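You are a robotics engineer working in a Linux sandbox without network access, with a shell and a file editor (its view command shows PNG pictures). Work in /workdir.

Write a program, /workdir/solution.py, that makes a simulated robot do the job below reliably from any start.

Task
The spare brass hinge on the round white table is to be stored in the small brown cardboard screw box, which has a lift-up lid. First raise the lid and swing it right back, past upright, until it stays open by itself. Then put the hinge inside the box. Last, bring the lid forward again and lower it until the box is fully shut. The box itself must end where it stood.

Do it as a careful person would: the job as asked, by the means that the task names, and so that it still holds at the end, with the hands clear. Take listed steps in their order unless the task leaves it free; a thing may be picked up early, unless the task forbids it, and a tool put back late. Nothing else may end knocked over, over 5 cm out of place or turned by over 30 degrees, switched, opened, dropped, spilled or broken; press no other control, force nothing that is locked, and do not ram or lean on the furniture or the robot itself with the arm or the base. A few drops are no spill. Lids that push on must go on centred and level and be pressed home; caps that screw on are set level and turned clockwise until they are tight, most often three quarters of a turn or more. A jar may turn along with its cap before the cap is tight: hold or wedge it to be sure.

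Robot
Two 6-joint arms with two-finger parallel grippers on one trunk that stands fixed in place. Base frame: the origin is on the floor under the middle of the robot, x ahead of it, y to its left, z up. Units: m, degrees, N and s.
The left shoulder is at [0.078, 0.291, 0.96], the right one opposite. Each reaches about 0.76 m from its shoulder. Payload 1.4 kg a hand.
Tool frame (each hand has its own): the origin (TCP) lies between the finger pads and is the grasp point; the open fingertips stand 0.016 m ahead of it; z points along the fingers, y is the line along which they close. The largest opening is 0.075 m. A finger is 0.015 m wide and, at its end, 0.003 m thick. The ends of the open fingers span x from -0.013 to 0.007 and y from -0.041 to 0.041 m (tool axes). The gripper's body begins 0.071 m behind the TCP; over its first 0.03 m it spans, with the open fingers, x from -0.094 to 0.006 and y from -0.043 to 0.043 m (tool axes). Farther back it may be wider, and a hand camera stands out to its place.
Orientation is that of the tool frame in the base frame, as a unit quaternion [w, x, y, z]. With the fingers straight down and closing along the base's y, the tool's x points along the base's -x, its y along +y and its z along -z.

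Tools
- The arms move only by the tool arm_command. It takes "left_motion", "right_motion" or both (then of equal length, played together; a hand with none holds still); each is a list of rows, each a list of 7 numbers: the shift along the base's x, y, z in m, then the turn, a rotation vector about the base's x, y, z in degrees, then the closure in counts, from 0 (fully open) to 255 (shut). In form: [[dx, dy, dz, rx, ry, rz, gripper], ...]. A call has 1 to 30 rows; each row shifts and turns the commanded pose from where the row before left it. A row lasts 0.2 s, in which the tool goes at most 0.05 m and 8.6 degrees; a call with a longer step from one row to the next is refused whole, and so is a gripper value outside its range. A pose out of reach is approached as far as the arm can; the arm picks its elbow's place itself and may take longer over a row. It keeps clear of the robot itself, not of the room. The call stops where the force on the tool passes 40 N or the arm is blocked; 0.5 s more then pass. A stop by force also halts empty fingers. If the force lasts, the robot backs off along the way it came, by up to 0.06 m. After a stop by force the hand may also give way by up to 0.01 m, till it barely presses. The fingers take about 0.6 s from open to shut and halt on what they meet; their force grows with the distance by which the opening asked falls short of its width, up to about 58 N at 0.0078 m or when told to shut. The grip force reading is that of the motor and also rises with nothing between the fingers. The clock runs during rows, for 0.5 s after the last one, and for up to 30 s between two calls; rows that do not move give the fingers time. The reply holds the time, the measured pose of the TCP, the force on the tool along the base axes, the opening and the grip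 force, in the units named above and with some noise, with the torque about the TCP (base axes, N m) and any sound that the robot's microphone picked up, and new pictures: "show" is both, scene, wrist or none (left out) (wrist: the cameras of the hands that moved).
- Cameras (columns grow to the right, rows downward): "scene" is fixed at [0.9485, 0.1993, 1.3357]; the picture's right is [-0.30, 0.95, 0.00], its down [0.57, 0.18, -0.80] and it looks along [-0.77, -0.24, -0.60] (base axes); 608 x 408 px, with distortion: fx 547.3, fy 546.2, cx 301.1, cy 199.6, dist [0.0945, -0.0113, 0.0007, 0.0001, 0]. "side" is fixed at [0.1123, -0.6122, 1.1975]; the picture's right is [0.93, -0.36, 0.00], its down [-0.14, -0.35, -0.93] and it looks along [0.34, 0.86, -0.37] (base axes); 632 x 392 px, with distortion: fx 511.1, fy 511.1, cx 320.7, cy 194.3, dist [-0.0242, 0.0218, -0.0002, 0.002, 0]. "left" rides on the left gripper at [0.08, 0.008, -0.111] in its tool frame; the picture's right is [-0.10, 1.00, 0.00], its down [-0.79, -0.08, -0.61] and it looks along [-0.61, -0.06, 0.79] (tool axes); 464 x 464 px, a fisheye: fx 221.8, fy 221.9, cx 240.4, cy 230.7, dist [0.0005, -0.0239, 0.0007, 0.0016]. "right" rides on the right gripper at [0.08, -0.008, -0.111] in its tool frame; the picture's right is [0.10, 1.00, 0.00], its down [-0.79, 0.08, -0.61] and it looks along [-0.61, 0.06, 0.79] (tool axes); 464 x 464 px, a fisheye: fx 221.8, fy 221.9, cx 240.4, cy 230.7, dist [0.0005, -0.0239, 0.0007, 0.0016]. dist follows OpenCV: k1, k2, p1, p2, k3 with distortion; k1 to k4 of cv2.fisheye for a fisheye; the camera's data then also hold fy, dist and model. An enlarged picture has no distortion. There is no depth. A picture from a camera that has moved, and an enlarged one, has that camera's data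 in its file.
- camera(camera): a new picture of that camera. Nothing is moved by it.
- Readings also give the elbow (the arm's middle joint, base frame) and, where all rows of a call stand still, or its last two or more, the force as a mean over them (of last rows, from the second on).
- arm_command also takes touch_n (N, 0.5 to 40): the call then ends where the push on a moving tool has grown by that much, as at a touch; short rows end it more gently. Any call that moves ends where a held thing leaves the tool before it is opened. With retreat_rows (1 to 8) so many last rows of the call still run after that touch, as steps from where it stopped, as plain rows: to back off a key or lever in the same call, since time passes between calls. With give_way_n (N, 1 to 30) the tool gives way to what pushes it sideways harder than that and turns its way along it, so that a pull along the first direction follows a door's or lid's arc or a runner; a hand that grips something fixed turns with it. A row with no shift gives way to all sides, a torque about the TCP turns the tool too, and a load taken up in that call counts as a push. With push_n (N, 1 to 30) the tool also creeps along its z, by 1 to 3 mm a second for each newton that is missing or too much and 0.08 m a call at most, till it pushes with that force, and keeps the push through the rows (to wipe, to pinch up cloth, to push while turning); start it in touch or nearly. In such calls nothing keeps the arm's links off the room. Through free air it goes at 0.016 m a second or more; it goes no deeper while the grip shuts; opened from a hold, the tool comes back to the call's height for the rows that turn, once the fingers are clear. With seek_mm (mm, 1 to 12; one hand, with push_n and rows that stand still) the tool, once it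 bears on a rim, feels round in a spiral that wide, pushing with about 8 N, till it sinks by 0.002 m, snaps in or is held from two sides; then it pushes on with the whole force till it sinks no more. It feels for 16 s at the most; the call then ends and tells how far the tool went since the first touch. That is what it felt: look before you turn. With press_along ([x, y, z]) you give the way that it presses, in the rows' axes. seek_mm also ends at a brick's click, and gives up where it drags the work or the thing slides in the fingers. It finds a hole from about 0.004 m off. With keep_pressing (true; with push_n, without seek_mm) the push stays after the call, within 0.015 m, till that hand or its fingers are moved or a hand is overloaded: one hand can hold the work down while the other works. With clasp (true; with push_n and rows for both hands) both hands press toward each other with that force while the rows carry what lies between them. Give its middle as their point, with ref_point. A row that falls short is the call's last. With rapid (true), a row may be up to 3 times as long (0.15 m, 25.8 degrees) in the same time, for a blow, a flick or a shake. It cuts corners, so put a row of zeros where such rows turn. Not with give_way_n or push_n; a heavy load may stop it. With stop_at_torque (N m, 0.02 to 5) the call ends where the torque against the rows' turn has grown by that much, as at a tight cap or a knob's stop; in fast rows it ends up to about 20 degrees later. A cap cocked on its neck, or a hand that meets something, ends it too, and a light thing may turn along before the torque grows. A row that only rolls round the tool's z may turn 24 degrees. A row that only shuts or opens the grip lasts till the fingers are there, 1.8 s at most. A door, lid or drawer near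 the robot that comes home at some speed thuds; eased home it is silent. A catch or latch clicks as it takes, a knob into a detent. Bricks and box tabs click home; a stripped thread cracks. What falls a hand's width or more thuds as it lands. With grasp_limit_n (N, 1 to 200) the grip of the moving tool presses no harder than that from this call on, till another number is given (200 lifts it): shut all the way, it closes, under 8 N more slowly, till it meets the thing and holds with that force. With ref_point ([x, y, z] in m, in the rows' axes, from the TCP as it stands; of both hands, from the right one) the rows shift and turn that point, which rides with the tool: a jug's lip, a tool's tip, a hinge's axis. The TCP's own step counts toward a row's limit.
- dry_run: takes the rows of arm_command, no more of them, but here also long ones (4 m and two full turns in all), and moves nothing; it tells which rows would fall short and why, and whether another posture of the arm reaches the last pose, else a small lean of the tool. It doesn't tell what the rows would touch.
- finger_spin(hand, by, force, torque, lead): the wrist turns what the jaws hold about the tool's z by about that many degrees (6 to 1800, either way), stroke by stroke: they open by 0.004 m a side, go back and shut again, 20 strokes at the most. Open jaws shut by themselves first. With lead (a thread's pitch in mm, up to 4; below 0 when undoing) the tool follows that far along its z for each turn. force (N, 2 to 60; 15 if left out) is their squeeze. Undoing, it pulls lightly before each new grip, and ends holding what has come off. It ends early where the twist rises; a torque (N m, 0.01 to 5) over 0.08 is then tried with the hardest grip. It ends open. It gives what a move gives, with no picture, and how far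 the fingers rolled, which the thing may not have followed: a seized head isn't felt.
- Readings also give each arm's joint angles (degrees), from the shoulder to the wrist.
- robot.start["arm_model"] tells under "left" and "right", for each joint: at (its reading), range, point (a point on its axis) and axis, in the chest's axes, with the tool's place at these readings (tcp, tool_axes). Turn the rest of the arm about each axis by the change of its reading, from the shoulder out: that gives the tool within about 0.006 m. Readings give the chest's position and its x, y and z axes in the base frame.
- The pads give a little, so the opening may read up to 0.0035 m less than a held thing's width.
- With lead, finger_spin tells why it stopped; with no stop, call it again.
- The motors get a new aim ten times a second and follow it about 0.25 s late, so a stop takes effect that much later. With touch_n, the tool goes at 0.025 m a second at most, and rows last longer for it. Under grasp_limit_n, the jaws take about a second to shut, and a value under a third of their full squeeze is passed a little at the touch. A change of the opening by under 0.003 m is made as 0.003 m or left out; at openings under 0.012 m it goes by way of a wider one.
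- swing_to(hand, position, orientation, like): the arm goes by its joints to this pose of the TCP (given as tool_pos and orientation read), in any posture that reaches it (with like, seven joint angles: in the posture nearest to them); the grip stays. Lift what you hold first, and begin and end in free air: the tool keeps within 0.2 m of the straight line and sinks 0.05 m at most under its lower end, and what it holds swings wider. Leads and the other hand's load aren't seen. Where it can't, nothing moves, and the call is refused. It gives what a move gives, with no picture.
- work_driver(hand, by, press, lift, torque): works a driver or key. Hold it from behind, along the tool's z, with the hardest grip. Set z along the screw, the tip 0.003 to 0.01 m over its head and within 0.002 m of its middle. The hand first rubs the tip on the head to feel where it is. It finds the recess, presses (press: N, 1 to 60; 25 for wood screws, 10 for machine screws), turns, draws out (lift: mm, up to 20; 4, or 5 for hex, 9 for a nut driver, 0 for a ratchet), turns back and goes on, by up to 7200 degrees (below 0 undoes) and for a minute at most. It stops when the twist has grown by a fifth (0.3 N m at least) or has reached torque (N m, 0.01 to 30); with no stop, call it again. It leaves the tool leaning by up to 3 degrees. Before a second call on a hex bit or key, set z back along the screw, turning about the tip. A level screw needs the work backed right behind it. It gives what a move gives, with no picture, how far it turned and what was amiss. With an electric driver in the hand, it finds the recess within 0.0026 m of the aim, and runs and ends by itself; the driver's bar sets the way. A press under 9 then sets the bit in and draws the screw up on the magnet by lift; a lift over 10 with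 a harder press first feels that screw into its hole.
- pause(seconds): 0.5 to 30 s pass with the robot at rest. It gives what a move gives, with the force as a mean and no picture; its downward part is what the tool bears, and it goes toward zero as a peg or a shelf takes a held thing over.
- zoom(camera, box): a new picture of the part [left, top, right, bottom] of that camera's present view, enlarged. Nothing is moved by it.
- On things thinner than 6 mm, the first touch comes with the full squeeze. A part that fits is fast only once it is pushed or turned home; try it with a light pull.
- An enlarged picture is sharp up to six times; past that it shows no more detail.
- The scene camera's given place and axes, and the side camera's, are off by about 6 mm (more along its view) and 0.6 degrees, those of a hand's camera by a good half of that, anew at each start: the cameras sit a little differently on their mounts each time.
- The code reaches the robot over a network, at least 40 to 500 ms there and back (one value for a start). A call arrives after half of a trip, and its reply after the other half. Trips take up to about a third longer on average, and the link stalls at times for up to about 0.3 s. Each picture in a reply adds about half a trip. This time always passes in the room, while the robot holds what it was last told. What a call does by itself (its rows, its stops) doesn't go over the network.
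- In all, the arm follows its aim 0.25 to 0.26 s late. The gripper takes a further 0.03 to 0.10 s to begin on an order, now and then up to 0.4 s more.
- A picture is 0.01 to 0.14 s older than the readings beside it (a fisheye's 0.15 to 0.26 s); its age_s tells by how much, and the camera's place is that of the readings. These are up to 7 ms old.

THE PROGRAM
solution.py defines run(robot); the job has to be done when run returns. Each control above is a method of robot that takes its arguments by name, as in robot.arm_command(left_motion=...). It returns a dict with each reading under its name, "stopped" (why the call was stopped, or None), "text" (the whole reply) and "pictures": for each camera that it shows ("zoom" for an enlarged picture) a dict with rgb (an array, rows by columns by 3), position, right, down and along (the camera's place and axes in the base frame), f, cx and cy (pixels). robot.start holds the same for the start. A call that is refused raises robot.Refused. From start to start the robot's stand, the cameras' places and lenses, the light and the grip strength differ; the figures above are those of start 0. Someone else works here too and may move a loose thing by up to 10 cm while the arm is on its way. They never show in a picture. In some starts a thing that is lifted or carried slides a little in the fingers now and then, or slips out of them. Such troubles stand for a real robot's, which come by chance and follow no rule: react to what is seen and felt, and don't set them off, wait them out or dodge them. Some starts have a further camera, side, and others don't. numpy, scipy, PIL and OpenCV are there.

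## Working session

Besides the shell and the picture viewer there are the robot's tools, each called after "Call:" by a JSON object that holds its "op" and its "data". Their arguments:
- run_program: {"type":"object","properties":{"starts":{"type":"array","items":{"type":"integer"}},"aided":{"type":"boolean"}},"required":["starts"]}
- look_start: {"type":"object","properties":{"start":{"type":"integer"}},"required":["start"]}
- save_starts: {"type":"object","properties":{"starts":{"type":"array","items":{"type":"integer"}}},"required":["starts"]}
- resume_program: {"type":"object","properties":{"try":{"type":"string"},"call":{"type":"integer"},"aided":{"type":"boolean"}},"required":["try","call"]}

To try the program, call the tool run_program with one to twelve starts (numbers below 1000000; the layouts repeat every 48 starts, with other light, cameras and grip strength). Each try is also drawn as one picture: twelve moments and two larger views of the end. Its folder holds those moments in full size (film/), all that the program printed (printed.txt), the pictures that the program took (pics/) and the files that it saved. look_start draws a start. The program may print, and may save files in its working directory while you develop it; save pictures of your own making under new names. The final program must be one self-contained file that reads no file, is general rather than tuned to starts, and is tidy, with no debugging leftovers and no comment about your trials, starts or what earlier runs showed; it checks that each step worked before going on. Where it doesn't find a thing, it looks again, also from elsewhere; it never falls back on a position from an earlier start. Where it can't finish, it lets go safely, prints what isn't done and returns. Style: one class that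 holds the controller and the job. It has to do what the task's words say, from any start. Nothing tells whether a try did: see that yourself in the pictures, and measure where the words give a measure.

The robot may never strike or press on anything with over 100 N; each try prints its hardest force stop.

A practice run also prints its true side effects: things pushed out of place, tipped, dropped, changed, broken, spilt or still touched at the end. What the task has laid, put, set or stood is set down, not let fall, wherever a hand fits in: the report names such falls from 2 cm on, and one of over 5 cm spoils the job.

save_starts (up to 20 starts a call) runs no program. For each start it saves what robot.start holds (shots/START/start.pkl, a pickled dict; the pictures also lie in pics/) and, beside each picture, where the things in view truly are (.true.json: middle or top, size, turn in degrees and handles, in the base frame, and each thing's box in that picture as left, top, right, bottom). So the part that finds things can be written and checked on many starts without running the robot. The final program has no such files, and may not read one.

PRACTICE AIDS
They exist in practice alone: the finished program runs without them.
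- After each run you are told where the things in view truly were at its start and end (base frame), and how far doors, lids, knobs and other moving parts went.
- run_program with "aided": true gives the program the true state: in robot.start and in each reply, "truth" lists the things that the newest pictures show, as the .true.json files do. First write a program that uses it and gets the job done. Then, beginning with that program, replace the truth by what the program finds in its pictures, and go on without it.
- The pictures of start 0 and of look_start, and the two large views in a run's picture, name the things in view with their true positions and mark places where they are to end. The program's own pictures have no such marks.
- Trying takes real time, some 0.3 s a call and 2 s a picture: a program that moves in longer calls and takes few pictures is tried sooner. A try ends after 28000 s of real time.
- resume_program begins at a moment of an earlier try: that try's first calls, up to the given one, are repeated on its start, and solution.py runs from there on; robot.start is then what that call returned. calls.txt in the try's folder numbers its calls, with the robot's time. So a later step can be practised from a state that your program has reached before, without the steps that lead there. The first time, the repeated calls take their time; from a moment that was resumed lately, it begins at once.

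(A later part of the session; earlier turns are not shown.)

Call:
{"op": "run_program", "data": {"starts": [3], "aided": true}}

```text
start 3: the program ran to its end; ended at 71 s after 60 calls; force stops 0; side effects: none; picture: runs/008_start3/film.png
truly, at the start (base frame, m): screw box lid middle [0.408, 0.069, 0.771], turned to -0.0 degrees (shut 0.0, open 150.0); hinge middle [0.47, -0.076, 0.723], turned 90.0 degrees; brown screw box middle [0.41, 0.07, 0.745], turned 120.0 degrees; screw box flap middle [0.446, 0.091, 0.77], turned to 4.0 degrees (shut 90.0, open 0.0)
truly, at the end (base frame, m): screw box lid middle [0.408, 0.069, 0.771], turned to -0.0 degrees (shut 0.0, open 150.0); hinge middle [0.47, -0.076, 0.723], turned 90.0 degrees; brown screw box middle [0.41, 0.07, 0.745], turned 120.0 degrees; screw box flap middle [0.446, 0.091, 0.77], turned to 4.0 degrees (shut 90.0, open 0.0); mud kitchen frame middle [0.726, 0.271, 0.72], turned 121.0 degrees; round garden table middle [0.665, 0.194, 0.36], turned 90.0 degrees
truly, parts that move: screw box lid turns from 0 (shut) to 150 (open) degrees: -0 at the start, -0 to -0 on the way, -0 at the end; screw box flap turns from 90 (shut) to 0 (open) degrees: 4 at the start, 4 to 4 on the way, 4 at the end
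, 0.32, -0.42, 0.39, 0.23] F [2.5, 1.1, -0.5]
2 cmd [0. 0. 4.] meas [-0.4 -0.4  1.7] lag [0.13, -0.46, 0.29, -0.2, 0.34, 0.2] F [4.2, 1.6, -1.1]
2 cmd [0. 0. 2.] meas [ 0.1 -0.1  1.6] lag [0.14, -0.28, 0.4, -0.34, 0.39, 0.22] F [2.3, 0.3, 1.0]
2 cmd [0. 0. 0.] meas [0.3 0.1 0.5] lag [0.11, -0.16, 0.41, -0.35, 0.34, 0.2] F [2.7, 0.3, 0.9]
2 cmd [ 0.  0. -2.] meas [ 0.3 -1.1 -1.5] lag [0.25, -0.03, 0.16, -0.23, 0.35, 0.22] F [6.0, 3.4, 1.2]
2 cmd [ 0.  0. -4.] meas [ 0.7 -0.1 -1.7] lag [0.15, 0.19, 0.19, -0.23, 0.35, 0.25] F [2.1, 0.7, 0.9]
2 cmd [ 0.  0. -6.] meas [ 0.9  0.2 -1.9] lag [0.11, 0.37, 0.29, -0.41, 0.29, 0.22] F [1.3, 0.4, 1.3]
2 cmd [ 0.  0. -8.] meas [ 2.3  0.8 -2.2] lag [0.13, 0.42, 0.6, -0.52, 0.29, 0.13] F [0.2, 0.1, 1.3]
2 cmd [ 0.  0. -4.] meas [ 2.2 -0.3 -1.9] lag [0.24, 0.24, 0.05, 0.22, 0.31, 0.24] F [-3.2, -1.2, 0.0]
2 cmd [0. 0. 0.] meas [-0.2  0.3 -1.9] lag [0.08, -0.13, -0.23, 0.4, 0.39, 0.17] F [-5.3, -4.0, 0.5]
back cmd [0. 0. 0.] meas [-0.4  0.1 -1.8] lag [0.11, -0.16, -0.15, 0.25, 0.44, 0.19] F [-3.3, -1.8, -0.6]
time_s: 71.0
left_tool_pos: [0.2984, 0.1525, 0.9689]
left_orientation: [0.004, -0.001, 1.0, -0.007]
left_wrist_force: [0.2, 0.0, 0.3]
left_torque: [0.04, 0.01, -0.03]
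left_finger_gap: 0.0749
left_grasp_force: 0.2
left_joint angles: [27.3, 9.4, 0.0, 96.8, 73.0, 89.5, 27.4]
left_elbow: [0.1163, 0.271, 1.2198]
right_tool_pos: [0.5251, -0.0622, 0.8325]
right_orientation: [0.091, 0.0, 0.996, 0.004]
right_wrist_force: [-7.0, -3.9, 1.2]
right_torque: [0.07, -0.03, 0.03]
right_finger_gap: 0.0749
right_grasp_force: 0.2
right_joint angles: [26.3, 72.9, 0.0, 21.8, 75.7, 94.1, 25.9]
right_elbow: [0.304, -0.1789, 1.0381]
right hand out of reach, approached as far as the arm can: row 3 (row 3: the arm can't take that pose from this posture; short by 0.008 m and 0.0 degrees)
right joints allow a turn about the tool's z of: [90.0, 0.0]
chest position: [0.0001, -0.0001, 0.96]
chest axes: [[1.0, 0.0, 0.0], [0.0, 1.0, 0.0], [0.0, 0.0, 1.0]] dict_keys(['stopped', 'text', 'time_s', 'left_tool_pos', 'left_orientation', 'left_wrist_force', 'left_torque', 'left_finger_gap', 'left_grasp_force', 'left_joint angles', 'left_elbow', 'right_tool_pos', 'right_orientation', 'right_wrist_force', 'right_torque', 'right_finger_gap', 'right_grasp_force', 'right_joint angles', 'right_elbow', 'right hand out of reach, approached as far as the arm can', "right joints allow a turn about the tool's z of", 'chest position', 'chest axes', 'truth', 'pictures'])
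```

```bash
cd /workdir; cat runs/008_start3/printed.txt
```

```text
arrive cmd [0. 0. 0.] meas [-1.7  1.1  4.8] lag [-0.07, 0.81, -0.36, -0.27, 0.41, 0.02] F [-10.3, -4.1, 1.1]
pause cmd [0. 0. 0.] meas [-1.6  1.2  5. ] lag [-0.07, 0.8, -0.29, -0.33, 0.41, 0.01] F [-5.0, -2.5, 0.2]
0 cmd [2. 0. 0.] meas [1.2 2.8 4.4] lag [-0.16, 0.72, -0.3, 0.06, 0.49, -0.18] F [-8.1, -4.2, 0.3]
0 cmd [4. 0. 0.] meas [3.5 3.1 4.9] lag [-0.19, 0.77, -0.27, 0.08, 0.44, -0.21] F [-9.4, -4.9, 0.4]
0 cmd [6. 0. 0.] meas [5.8 2.7 4.8] lag [-0.13, 0.74, -0.25, 0.09, 0.45, -0.15] F [-5.6, -3.2, 0.3]
0 cmd [8. 0. 0.] meas [8.  3.3 4.4] lag [-0.2, 0.71, -0.28, 0.26, 0.39, -0.21] F [0.4, 0.9, -0.5]
0 cmd [10.  0.  0.] meas [9.9 2.5 4.1] lag [-0.14, 0.64, -0.23, 0.12, 0.35, -0.15] F [-8.5, -3.3, 1.0]
0 cmd [12.  0.  0.] meas [11.2  2.5  3.8] lag [-0.2, 0.88, -0.75, 0.5, 0.29, -0.2] F [-10.3, -2.9, -0.1]
0 cmd [10.  0.  0.] meas [11.6  2.6  4. ] lag [-0.08, 0.35, 0.29, 0.0, 0.31, -0.09] F [1.1, 0.3, 0.4]
0 cmd [8. 0. 0.] meas [8.8 2.  1.6] lag [-0.02, -0.08, 0.52, -0.25, 0.41, -0.05] F [3.0, 1.5, 0.0]
0 cmd [6. 0. 0.] meas [ 6.1  0.7 -1.3] lag [0.07, -0.56, 0.73, -0.49, 0.43, 0.14] F [3.3, 2.5, -0.8]
0 cmd [4. 0. 0.] meas [ 1.7 -2.1 -6.4] lag [0.24, -0.97, 0.25, -0.36, 0.44, 0.29] F [1.3, 0.9, 0.8]
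0 cmd [2. 0. 0.] meas [ 0.2 -1.1 -5.8] lag [0.14, -1.03, 0.5, -0.45, 0.39, 0.31] F [6.3, 3.2, -1.0]
0 cmd [0. 0. 0.] meas [-2.4 -1.8 -5.4] lag [0.18, -0.79, 0.15, -0.33, 0.4, 0.35] F [7.9, 3.7, -0.3]
0 cmd [-2.  0.  0.] meas [-3.6 -1.4 -5.9] lag [0.2, -1.15, 0.68, -0.61, 0.45, 0.36] F [6.0, 2.8, -1.0]
0 cmd [-4.  0.  0.] meas [-6.  -2.5 -6. ] lag [0.31, -0.96, 0.29, -0.4, 0.46, 0.35] F [8.6, 3.4, -1.4]
0 cmd [-6.  0.  0.] meas [-8.1 -2.4 -5.7] lag [0.29, -0.92, 0.28, -0.44, 0.46, 0.34] F [5.5, 2.6, -1.0]
0 cmd [-8.  0.  0.] meas [-9.3 -2.5 -5.7] lag [0.39, -1.02, 0.47, -0.46, 0.57, 0.43] F [4.7, 2.1, -1.0]
0 cmd [-4.  0.  0.] meas [-6.5 -1.3 -3.1] lag [0.19, -0.16, -0.48, 0.12, 0.55, 0.24] F [-3.4, -2.5, -0.9]
0 cmd [0. 0. 0.] meas [-1.1  0.2  1.3] lag [0.06, 0.61, -0.83, 0.5, 0.37, -0.08] F [-4.7, -3.0, 0.6]
back cmd [0. 0. 0.] meas [-1.   0.3  1.4] lag [0.05, 0.59, -0.76, 0.46, 0.37, -0.08] F [-4.3, -1.7, 1.1]
1 cmd [0. 2. 0.] meas [0.2 1.9 3. ] lag [0.18, 0.8, -0.78, 0.59, 0.51, 0.28] F [-4.9, -2.4, 0.7]
1 cmd [0. 4. 0.] meas [1.1 3.9 3.2] lag [0.23, 0.64, -0.43, 0.41, 0.52, 0.32] F [-5.4, -3.0, 0.6]
1 cmd [0. 6. 0.] meas [0.7 5.2 2.8] lag [0.28, 0.77, -0.77, 0.62, 0.52, 0.38] F [-5.0, -2.8, 0.3]
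1 cmd [0. 8. 0.] meas [0.4 7.3 3.1] lag [0.26, 0.85, -0.85, 0.62, 0.52, 0.35] F [-4.4, -2.5, 0.1]
1 cmd [ 0. 10.  0.] meas [ 0.8 10.3  2.5] lag [0.17, 0.61, -0.55, 0.56, 0.5, 0.26] F [-4.7, -2.8, 1.2]
1 cmd [ 0. 12.  0.] meas [ 0.8 11.8  3.6] lag [0.22, 0.76, -0.56, 0.43, 0.51, 0.32] F [-5.0, -3.4, 0.5]
1 cmd [ 0. 10.  0.] meas [ 1.  11.6  3.7] lag [0.04, 0.51, -0.09, 0.19, 0.48, 0.14] F [-3.7, -1.3, 0.2]
1 cmd [0. 8. 0.] meas [ 1.  10.1  3.5] lag [0.01, 0.34, 0.18, -0.02, 0.52, -0.01] F [0.2, -0.4, 0.7]
1 cmd [0. 6. 0.] meas [-0.1  8.6  2.1] lag [-0.09, 0.16, 0.2, -0.12, 0.49, -0.24] F [1.8, 0.2, 1.4]
1 cmd [0. 4. 0.] meas [-1.4  7.1  0.2] lag [-0.21, -0.15, 0.31, -0.28, 0.54, -0.25] F [3.3, 2.2, 0.6]
1 cmd [0. 2. 0.] meas [-0.7  5.1  0. ] lag [-0.22, -0.26, 0.47, -0.29, 0.38, -0.25] F [2.2, 3.0, 1.2]
1 cmd [0. 0. 0.] meas [-0.9  2.9 -1. ] lag [-0.23, -0.43, 0.56, -0.36, 0.33, -0.26] F [7.5, 4.4, -0.2]
1 cmd [ 0. -2.  0.] meas [-2.7 -0.3 -4.1] lag [-0.2, -0.72, 0.32, -0.36, 0.33, -0.25] F [5.1, 2.9, 0.0]
1 cmd [ 0. -4.  0.] meas [-2.2 -1.1 -4. ] lag [-0.3, -0.94, 0.76, -0.58, 0.32, -0.35] F [3.0, 2.7, -0.9]
1 cmd [ 0. -6.  0.] meas [-2.4 -3.6 -5.6] lag [-0.28, -1.14, 0.74, -0.52, 0.27, -0.33] F [6.1, 4.6, -2.0]
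1 cmd [ 0. -8.  0.] meas [-3.4 -6.  -6.8] lag [-0.31, -1.15, 0.47, -0.38, 0.21, -0.25] F [5.8, 3.9, -1.3]
1 cmd [ 0. -4.  0.] meas [-3.1 -4.9 -6. ] lag [0.0, -0.74, -0.1, -0.1, 0.21, 0.07] F [-2.9, -1.5, -2.3]
1 cmd [0. 0. 0.] meas [-1.7 -2.4 -4. ] lag [0.3, -0.24, -0.55, 0.32, 0.41, 0.36] F [-2.3, -1.9, -0.8]
back cmd [0. 0. 0.] meas [-1.7 -2.3 -3.9] lag [0.28, -0.24, -0.52, 0.29, 0.41, 0.35] F [-1.9, -2.4, -0.9]
2 cmd [0. 0. 2.] meas [-1.6 -2.3 -3.1] lag [0.25, -0.41, -0.49, 0.38, 0.3, 0.33] F [-1.2, -1.9, -1.2]
2 cmd [0. 0. 4.] meas [-2.1 -2.3 -2.2] lag [0.24, -0.5, -0.59, 0.46, 0.35, 0.31] F [-1.3, -1.4, -1.8]
2 cmd [0. 0. 6.] meas [-2.7 -2.3 -1.7] lag [0.21, -0.75, -0.48, 0.36, 0.34, 0.27] F [-4.5, -3.2, -1.6]
2 cmd [0. 0. 8.] meas [-3.2 -2.2 -0.5] lag [0.16, -0.87, -0.45, 0.29, 0.28, 0.21] F [-0.5, 0.0, -1.8]
2 cmd [ 0.  0. 10.] meas [-3.1 -2.1  0.7] lag [0.15, -0.94, -0.51, 0.42, 0.29, 0.21] F [0.8, -0.4, -1.8]
2 cmd [ 0.  0. 12.] meas [-2.8 -1.9  3. ] lag [0.16, -1.12, -0.12, 0.1, 0.33, 0.21] F [-0.7, 0.9, -1.6]
2 cmd [ 0.  0. 10.] meas [-2.4 -1.6  3.1] lag [0.13, -0.96, 0.09, -0.17, 0.28, 0.19] F [4.2, 1.9, -0.9]
2 cmd [0. 0. 8.] meas [-2.  -1.5  2.9] lag [0.17, -0.86, 0.34, -0.46, 0.4, 0.34] F [3.7, 1.2, -0.1]
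2 cmd [0. 0. 6.] meas [-1.4 -1.1  2.6] lag [0.17, -0.63, 0.32, -0.42, 0.39, 0.23] F [2.5, 1.1, -0.5]
2 cmd [0. 0. 4.] meas [-0.4 -0.4  1.7] lag [0.13, -0.46, 0.29, -0.2, 0.34, 0.2] F [4.2, 1.6, -1.1]
2 cmd [0. 0. 2.] meas [ 0.1 -0.1  1.6] lag [0.14, -0.28, 0.4, -0.34, 0.39, 0.22] F [2.3, 0.3, 1.0]
2 cmd [0. 0. 0.] meas [0.3 0.1 0.5] lag [0.11, -0.16, 0.41, -0.35, 0.34, 0.2] F [2.7, 0.3, 0.9]
2 cmd [ 0.  0. -2.] meas [ 0.3 -1.1 -1.5] lag [0.25, -0.03, 0.16, -0.23, 0.35, 0.22] F [6.0, 3.4, 1.2]
2 cmd [ 0.  0. -4.] meas [ 0.7 -0.1 -1.7] lag [0.15, 0.19, 0.19, -0.23, 0.35, 0.25] F [2.1, 0.7, 0.9]
2 cmd [ 0.  0. -6.] meas [ 0.9  0.2 -1.9] lag [0.11, 0.37, 0.29, -0.41, 0.29, 0.22] F [1.3, 0.4, 1.3]
2 cmd [ 0.  0. -8.] meas [ 2.3  0.8 -2.2] lag [0.13, 0.42, 0.6, -0.52, 0.29, 0.13] F [0.2, 0.1, 1.3]
2 cmd [ 0.  0. -4.] meas [ 2.2 -0.3 -1.9] lag [0.24, 0.24, 0.05, 0.22, 0.31, 0.24] F [-3.2, -1.2, 0.0]
2 cmd [0. 0. 0.] meas [-0.2  0.3 -1.9] lag [0.08, -0.13, -0.23, 0.4, 0.39, 0.17] F [-5.3, -4.0, 0.5]
back cmd [0. 0. 0.] meas [-0.4  0.1 -1.8] lag [0.11, -0.16, -0.15, 0.25, 0.44, 0.19] F [-3.3, -1.8, -0.6]
time_s: 71.0
left_tool_pos: [0.2984, 0.1525, 0.9689]
left_orientation: [0.004, -0.001, 1.0, -0.007]
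left_wrist_force: [0.2, 0.0, 0.3]
left_torque: [0.04, 0.01, -0.03]
left_finger_gap: 0.0749
left_grasp_force: 0.2
left_joint angles: [27.3, 9.4, 0.0, 96.8, 73.0, 89.5, 27.4]
left_elbow: [0.1163, 0.271, 1.2198]
right_tool_pos: [0.5251, -0.0622, 0.8325]
right_orientation: [0.091, 0.0, 0.996, 0.004]
right_wrist_force: [-7.0, -3.9, 1.2]
right_torque: [0.07, -0.03, 0.03]
right_finger_gap: 0.0749
right_grasp_force: 0.2
right_joint angles: [26.3, 72.9, 0.0, 21.8, 75.7, 94.1, 25.9]
right_elbow: [0.304, -0.1789, 1.0381]
right hand out of reach, approached as far as the arm can: row 3 (row 3: the arm can't take that pose from this posture; short by 0.008 m and 0.0 degrees)
right joints allow a turn about the tool's z of: [90.0, 0.0]
chest position: [0.0001, -0.0001, 0.96]
chest axes: [[1.0, 0.0, 0.0], [0.0, 1.0, 0.0], [0.0, 0.0, 1.0]] dict_keys(['stopped', 'text', 'time_s', 'left_tool_pos', 'left_orientation', 'left_wrist_force', 'left_torque', 'left_finger_gap', 'left_grasp_force', 'left_joint angles', 'left_elbow', 'right_tool_pos', 'right_orientation', 'right_wrist_force', 'right_torque', 'right_finger_gap', 'right_grasp_force', 'right_joint angles', 'right_elbow', 'right hand out of reach, approached as far as the arm can', "right joints allow a turn about the tool's z of", 'chest position', 'chest axes', 'truth', 'pictures'])
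```

```bash
cd /workdir; ls; ls dev runs; wc -l dev/*.py; cat dev/lib0.py
```

```text
dev
pics
runs
shots
solution.py
start0
dev:
a1.py
a2.py
a3.py
a4.py
a5.py
a6.py
a7.py
dev2.py
e1.py
e2.py
e3.py
e4.py
fit0.py
lib0.py
mont.py
obs.pkl
tab.py

runs:
004_start0
005_start0
005_start1
005_start2
006_start0
006_start3
007_start10
007_start11
007_start12
007_start13
007_start14
007_start15
007_start4
007_start5
007_start6
007_start7
007_start8
007_start9
008_start3
   24 dev/a1.py
   25 dev/a2.py
   32 dev/a3.py
   44 dev/a4.py
   25 dev/a5.py
   14 dev/a6.py
   22 dev/a7.py
   38 dev/dev2.py
   27 dev/e1.py
   33 dev/e2.py
   14 dev/e3.py
   19 dev/e4.py
  117 dev/fit0.py
   97 dev/lib0.py
   12 dev/mont.py
    9 dev/tab.py
  552 total
import numpy as np, cv2, pickle
from scipy.spatial.transform import Rotation as Rot
from scipy.optimize import least_squares

def quat2R(q): return Rot.from_quat([q[1],q[2],q[3],q[0]]).as_matrix()
def R2quat(R):
    x,y,z,w=Rot.from_matrix(R).as_quat(); return [w,x,y,z]
def rv(v): return Rot.from_rotvec(np.radians(v)).as_matrix()
def Rz(a): return rv([0,0,a])
DOWN=np.diag([-1.,1,-1])
def camR(p): return np.array([p['right'],p['down'],p['along']],float).T
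def project(p,P):
    P=np.atleast_2d(P); c=(P-np.array(p['position']))@camR(p)
    return projc(p,c)
def projc(p,c):
    f=np.array([p['f'],p.get('fy',p['f'])]); cc=np.array([p['cx'],p['cy']])
    m=p.get('model')
    if m=='fisheye':
        r=np.hypot(c[:,0],c[:,1]); t=np.arctan2(r,c[:,2]); k=p['dist']
        td=t*(1+k[0]*t**2+k[1]*t**4+k[2]*t**6+k[3]*t**8)
        return c[:,:2]*(td/np.maximum(r,1e-9))[:,None]*f+cc
    x=c[:,:2]/c[:,2:]
    if m=='radial':
        k1,k2,p1,p2,k3=p['dist']; r2=(x**2).sum(1); a,b=x.T
        s=1+k1*r2+k2*r2**2+k3*r2**3
        x=np.c_[a*s+2*p1*a*b+p2*(r2+2*a*a),b*s+p1*(r2+2*b*b)+2*p2*a*b]
    return x*f+cc

class Dev:
    def __init__(s,robot):
        s.robot=robot; s.last=robot.start; s.log=[]
        s.cmd={h:s.pose(h) for h in('left','right')}
        s.grip={'left':0,'right':0}
        s.pics=dict(robot.start['pictures'])
    def pose(s,h): return np.array(s.last[h+'_tool_pos']),quat2R(s.last[h+'_orientation'])
    def rows(s,h,pts,step=0.03,turn=7):
        rows=[];p0,R0=s.cmd[h]
        for p,R in pts:
            d=np.array(p)-p0; w=np.degrees(Rot.from_matrix(R@R0.T).as_rotvec())
            n=int(max(1,np.ceil(np.linalg.norm(d)/step),np.ceil(np.linalg.norm(w)/turn)))
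            rows+=[[*map(float,d/n),*map(float,w/n),s.grip[h]]]*n
            p0,R0=np.array(p),R
        return rows,(p0,R0)
    def path(s,h,pts,step=0.03,turn=7,hold=0,**kw):
        rows,end=s.rows(h,pts,step,turn)
        rows+=[[0,0,0,0,0,0,s.grip[h]]]*hold
        for i in range(0,len(rows),30):
            r=s.robot.arm_command(**{h+'_motion':rows[i:i+30]},**kw)
            s.last=r
            if r['stopped']:
                print('STOPPED',r['stopped']); s.cmd[h]=s.pose(h); return r
        s.cmd[h]=end
        return r
    def move(s,h,p,R,**kw): return s.path(h,[(p,R)],**kw)
    def cam(s,c):
        r=s.robot.camera(camera=c); s.pics[c]=r['pictures'][c]; return s.pics[c]
    def zoom(s,c,P,tag=None,pic=None,margin=0.1):
        pic=pic or (s.cam(c) if c in('left','right') else s.pics[c])
        uv=project(pic,P); a=uv.min(0);b=uv.max(0);m=(b-a).max()*margin
        H,W=pic['rgb'].shape[:2]
        box=[int(max(0,a[0]-m)),int(max(0,a[1]-m)),int(min(W,b[0]+m)),int(min(H,b[1]+m))]
        r=s.robot.zoom(camera=c,box=box)
        z=r['pictures']['zoom']
        s.log.append(dict(tag=tag,cam=c,pic=z,box=box,read={k:v for k,v in s.last.items() if k not in('pictures','text')},truth=r.get('truth')))
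        return z
    def save(s): pickle.dump(s.log,open('log.pkl','wb'))
    def truth(s,name,r=None):
        for t in (r or s.robot.start)['truth']:
            if t['name']==name: return t
def corners(c,size,yaw):
    g=np.array([[x,y,z] for x in(-.5,.5) for y in(-.5,.5) for z in(-.5,.5)])*size
    return g@Rz(yaw).T+c
class Kin:
    J=[0,1,3,4,5,6]
    def __init__(s,start,h):
        m=start['arm_model'][h]; J=s.J
        s.at=np.array(m['at'])[J]; s.rng=np.array(m['range'])[J]
        C=np.array(start['chest axes']).T; o=np.array(start['chest position'])
        s.pt=np.array(m['point'])[J]@C.T+o; s.ax=np.array(m['axis'])[J]@C.T; s.ax/=np.linalg.norm(s.ax,axis=1)[:,None]
        s.tcp=C@m['tcp']+o; s.R0=Rot.from_matrix(C@np.array(m['tool_axes']).T).as_matrix()
    def fk(s,q,full=False):
        R=np.eye(3);t=np.zeros(3);A=[];P=[]
        for a,p,d in zip(s.ax,s.pt,np.asarray(q)-s.at):
            A.append(R@a);P.append(R@p+t)
            Q=rv(a*d); t=t+R@(p-Q@p); R=R@Q
        if full: return R@s.tcp+t,R@s.R0,np.array(A),np.array(P)
        return R@s.tcp+t,R@s.R0
    def ik(s,p,R,q):
        q=np.array(q,float)
        for _ in range(40):
            p1,R1,A,P=s.fk(q,True)
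            e=np.r_[p-p1,0.3*Rot.from_matrix(R@R1.T).as_rotvec()]
            if np.linalg.norm(e)<1e-4: break
            Jm=np.c_[np.cross(A,p1-P),0.3*A].T
            dq=np.degrees(np.linalg.solve(Jm.T@Jm+1e-4*np.eye(6),Jm.T@e)); q+=dq*min(1,20/abs(dq).max())
        return q,np.linalg.norm(e)
    def margin(s,q): return np.minimum(q-s.rng[:,0],s.rng[:,1]-q).min()
```

```bash
cd /workdir; cat dev/fit0.py; cat dev/dev2.py
```

```text
from scipy.ndimage import map_coordinates, gaussian_filter1d
DIM=dict(hx=.035,hy=.0582,hz=.05,t=.0012,L=.0647,ly=.0582,fl=.0236,fy=.0533,fr=.009,px=-.035,pz=.0514)
def slab(poly,z0,z1):
    lo=np.c_[poly,np.full(len(poly),z0)];hi=np.c_[poly,np.full(len(poly),z1)]
    return np.r_[lo,hi]
def rect(x0,x1,y): return np.array([[x0,-y],[x1,-y],[x1,y],[x0,y]])
def box_solids(lid=0,flap=4,D=DIM):
    body=slab(rect(-D['hx'],D['hx'],D['hy']),0,D['hz'])
    Rl=rv([0,-lid,0]); piv=np.array([D['px'],0,D['pz']]); t=D['t']/2
    l=slab(rect(0,D['L'],D['ly']),-t,t)@Rl.T+piv
    a=np.radians([0,30,60,90]); r=D['fr']
    arc=np.c_[D['fl']-r+r*np.cos(a),D['fy']-r+r*np.sin(a)]
    poly=np.r_[[[0,-D['fy']]],(arc*[1,-1])[::-1],arc,[[0,D['fy']]]]
    f=slab(poly,-t,t)@(Rl@rv([0,flap,0])).T+piv+Rl@[D['L'],0,0]
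    return [body,l,f]
def outline(solids,proj,spacing=5):
    """points of the outer outline: (vertex i, vertex j, fraction)"""
    hulls=[];off=0
    for S in solids:
        uv=proj(S); idx=cv2.convexHull(uv.astype(np.float32),returnPoints=False).ravel()
        a=uv[idx];e=np.roll(a,-1,0)-a;ln=np.linalg.norm(e,axis=1)+1e-9
        n=np.c_[e[:,1],-e[:,0]]/ln[:,None]
        if ((a-a.mean(0))*n).sum()<0: n=-n
        hulls.append((idx+off,a,e,ln,n));off+=len(S)
    out=[]
    for k,(idx,a,e,ln,n) in enumerate(hulls):
        for m in range(len(idx)):
            c=int(min(ln[m],1500)/spacing)
            if c<1: continue
            t=(np.arange(c)+.5)/c; q=a[m]+t[:,None]*e[m]+0.2*n[m]
            ok=np.ones(c,bool)
            for k2,(_,a2,_,_,n2) in enumerate(hulls):
                if k2!=k: ok&=((q@n2.T-(a2*n2).sum(1)).max(1)>0)
            for tt in t[ok]: out.append((idx[m],idx[(m+1)%len(idx)],tt,*n[m]))
    o=np.array(out); return o[:,0].astype(int),o[:,1].astype(int),o[:,2],o[:,3:]
def features(pic):
    im=cv2.GaussianBlur(pic['rgb'].astype(np.float32),(0,0),0.7)
    v=im.mean(2); s=(im[...,0]-im[...,2])/(v+8)
    sel=(v>np.percentile(v,50))&(v<250)
    s0=np.percentile(s[sel],30); sel&=abs(s-s0)<0.05
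    white=np.median(im[sel],0)
    im=im/white
    v=im.mean(2); s=(im[...,0]-im[...,2])/(v+0.05)
    return im,s,v
def edges(F,uv,n,w):
    im,s,v=F; H,W=s.shape
    k=np.arange(-w-5,w+5.01,0.5); P=uv[:,None]+k[None,:,None]*n[:,None]
    co=[P[...,1],P[...,0]]
    S=map_coordinates(s,co,order=1,mode='nearest');V=map_coordinates(v,co,order=1,mode='nearest')
    C=np.stack([map_coordinates(im[...,c],co,order=1,mode='nearest') for c in range(3)],-1)
    B=np.clip((S-0.15)/0.25,0,1)
    step=B[:,:-12]-B[:,12:]
    step=gaussian_filter1d(step,1.5,axis=1)*(1-0.3*(k[6:-6]/(w+2))**2)
    step[:,:4]=0;step[:,-4:]=0
    j=step.argmax(1)+6; r=np.arange(len(j)); j=np.clip(j,10,len(k)-11)
    ci=C[r,j-7];cout=C[r,j+7];d=ci-cout
    win=j[:,None]+np.arange(-7,8)
    a=((C[r[:,None],win]-cout[:,None])*d[:,None]).sum(2)/((d*d).sum(1)[:,None]+1e-9)
    pos=k[j-7]+np.trapezoid(np.clip(a,0,1),dx=0.5,axis=1)
    q=uv+pos[:,None]*n
    ok=(step.max(1)>0.5)&(V[r,j+9]>0.33)&(q>4).all(1)&(q[:,0]<W-5)&(q[:,1]<H-5)
    return q,ok
def fit_pose(pic,solids,R,t,ws=(40,25,12,6,3,3),F=None):
    """R,t: object in camera frame"""
    F=F or features(pic); V=np.concatenate(solids); c=V.mean(0)
    for w in ws:
        i,j,f,n=outline(solids,lambda S:projc(pic,S@R.T+t))
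        P=V[i]*(1-f[:,None])+V[j]*f[:,None]
        q,ok=edges(F,projc(pic,P@R.T+t),n,w)
        P,q,n=P[ok],q[ok],n[ok]
        def pose(x):
            R2=rv(x[:3])@R; return R2,t+R@c-R2@c+x[3:]/1000
        def res(x):
            R2,t2=pose(x); return np.r_[((projc(pic,P@R2.T+t2)-q)*n).sum(1),x*[1,1,1,.2,.2,.2]*w*0.03]
        o=least_squares(res,np.zeros(6),loss='cauchy',f_scale=max(0.5,w/4))
        R,t=pose(o.x)
    e=o.fun[:-6]
    return R,t,dict(e=e,q=q,n=n,ok=ok,ijf=(i[ok],j[ok],f[ok]),good=(abs(e)<1).sum()/len(ok))
def draw(pic,solids,R,t,info=None):
    im=pic['rgb'][...,::-1].copy(); V=np.concatenate(solids)
    i,j,f,n=outline(solids,lambda S:projc(pic,S@R.T+t),3)
    for u in projc(pic,(V[i]*(1-f[:,None])+V[j]*f[:,None])@R.T+t): cv2.circle(im,tuple(np.round(u).astype(int)),0,(0,255,0))
    if info:
        for u,e in zip(info['q'],info['e']):
            if abs(e)>1: cv2.circle(im,tuple(np.round(u).astype(int)),1,(0,0,255))
    return im
def coarse(pic,solids,R,t,F):
    m=((F[1]>0.3)&(F[2]>0.12)).astype(np.float32)*2-1; m[F[2]<0.25]=np.maximum(m[F[2]<0.25],0)
    T=np.zeros(m.shape,np.uint8)
    for S in solids: cv2.fillConvexPoly(T,cv2.convexHull(np.round(projc(pic,S@R.T+t)).astype(np.int32)),1)
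    K=T.astype(np.float32)-(cv2.dilate(T,np.ones((31,31),np.uint8))-T)
    p=120; sc=cv2.matchTemplate(cv2.copyMakeBorder(m,p,p,p,p,cv2.BORDER_CONSTANT,value=0),K,cv2.TM_CCORR)
    dy,dx=np.array(np.unravel_index(sc.argmax(),sc.shape))-p
    c=R@np.concatenate(solids).mean(0)+t; c2=c+np.array([dx,dy,0])*c[2]/pic['f']
    Q=Rot.align_vectors([c2/np.linalg.norm(c2)],[c/np.linalg.norm(c)])[0].as_matrix()
    return Q@R,Q@t
HD=dict(l=.038,w=.0305,t=.002,r=.0035,kz=.0035,kl=.038,c=.002)
def hinge_solids(D=HD):
    l,w,c=D['l'],D['w'],D['c']*0.6
    poly=np.array([[l-c,w],[l,w-c],[l,c-w],[l-c,-w],[c-l,-w],[-l,c-w],[-l,w-c],[c-l,w]])
    a=np.radians(np.arange(0,360,45)); ring=np.c_[np.cos(a),np.sin(a)]*D['r']+[0,D['kz']]
    return [slab(poly,0,D['t']),slab(ring,-D['kl'],D['kl'])[:,[2,0,1]]]
def tip_pixels(pic,tp,tR,gap=.075,TIP=np.array([.006,.0015,.015])):
    im=pic['rgb'].astype(np.float32); v=cv2.GaussianBlur(im.max(2),(0,0),0.8)
    P=tp+np.array([[TIP[0],s*(gap/2+TIP[1]),TIP[2]] for s in(-1,1)])@tR.T
    uv=project(pic,P); e=uv[1]-uv[0]; mm=np.linalg.norm(e)/(gap+2*TIP[1])/1000; e/=np.linalg.norm(e); up=np.array([e[1],-e[0]])
    out=[]
    for u in uv:
        a=np.arange(-14,14,.1);b=np.arange(14,-20,-.1)
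        G=u+mm*(a[None,:,None]*e+b[:,None,None]*up)
        W=cv2.remap(v,G[...,0].astype(np.float32),G[...,1].astype(np.float32),cv2.INTER_LINEAR,borderMode=cv2.BORDER_REPLICATE)
        lo,hi=np.percentile(W[-40:],10),np.percentile(W[:150],60)
        n,lab=cv2.connectedComponents((W<(lo+hi)/2).astype(np.uint8))
        k=np.bincount(lab[-1][lab[-1]>0]).argmax(); m=lab==k
        r=np.flatnonzero(m.sum(1)>=5)[0]; c=np.flatnonzero(m[r+12])
        out.append((u+mm*(a[c].mean()*e+b[r]*up),len(c)/10,m[r+50].sum()/10,hi/lo))
    return out
class Dev2(Dev):
    def __init__(s,robot):
        super().__init__(robot)
        s.kin={h:Kin(robot.start,h) for h in s.cmd}
        s.err={h:(np.zeros(3),np.eye(3)) for h in s.cmd}
        b=s.truth('brown screw box'); s.B=Rz(b['yaw']-90); s.o=np.array(b['centre'])-[0,0,.025]
    def q(s,h): return np.array(s.last[h+'_joint angles'])[Kin.J]
    def true(s,h):
        p,R=s.pose(h); dp,E=s.err[h]; return p+dp,E@R
    def inbox(s,h):
        p,R=s.true(h); return s.B.T@(p-s.o),s.B.T@R
    def w(s,h,p,R):
        dp,E=s.err[h]; return s.o+s.B@p-dp,E.T@s.B@R
    def go(s,h,pts,**kw): return s.path(h,[s.w(h,np.array(p),R) for p,R in pts],**kw)
    def settle(s,h,p,R,n=3,tol=0.001):
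        pw,Rw=s.w(h,np.array(p),R); s.move(h,pw,Rw)
        for _ in range(n):
            pm,Rm=s.pose(h); e=pw-pm
            if np.linalg.norm(e)<tol: break
            s.move(h,s.cmd[h][0]+e,Rw@Rm.T@s.cmd[h][1])
    def look(s,h,lid=0,flap=4):
        S=box_solids(lid,flap); dp,E=s.err[h]; tp,_=s.pose(h)
        V=np.concatenate(S)@s.B.T+s.o
        p=s.zoom(h,(V-tp-dp)@E+tp,'box',margin=.2)
        C=E@camR(p); pos=tp+dp+E@(p['position']-tp)
        R=C.T@s.B;t=C.T@(s.o-pos);F=features(p)
        R,t=coarse(p,S,R,t,F);R,t,info=fit_pose(p,S,R,t,F=F)
        Ct=s.B@R.T; pt=s.o-Ct@t; E=Ct@camR(p).T
        s.err[h]=(pt+E@(tp-p['position'])-tp,E)
        print('look',h,round(info['good'],2),np.round(s.err[h][0]*1000,1),np.round(np.degrees(Rot.from_matrix(E).as_rotvec()),1))
    def state(s,tag,h):
        r=s.robot.camera(camera='scene'); T={t['name']:t for t in r['truth']}
        p,R=s.inbox(h)
        g=lambda n,*k:[T[n].get(x) for x in k] if n in T else None
        print(tag,'tcp',np.round(p*1000,1),'F',s.last[h+'_wrist_force'],'gap',s.last[h+'_finger_gap'],'lid',g('screw box lid','now'),g('screw box flap','now'),g('brown screw box','centre','yaw','tilt'),g('hinge','centre','yaw','tilt'))
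    def snap(s):
        P=corners(s.o+[0,0,.06],[.2,.2,.12],0)
        s.zoom('scene',P,'snap',margin=0); s.zoom('side',P,'snap',margin=0)
```

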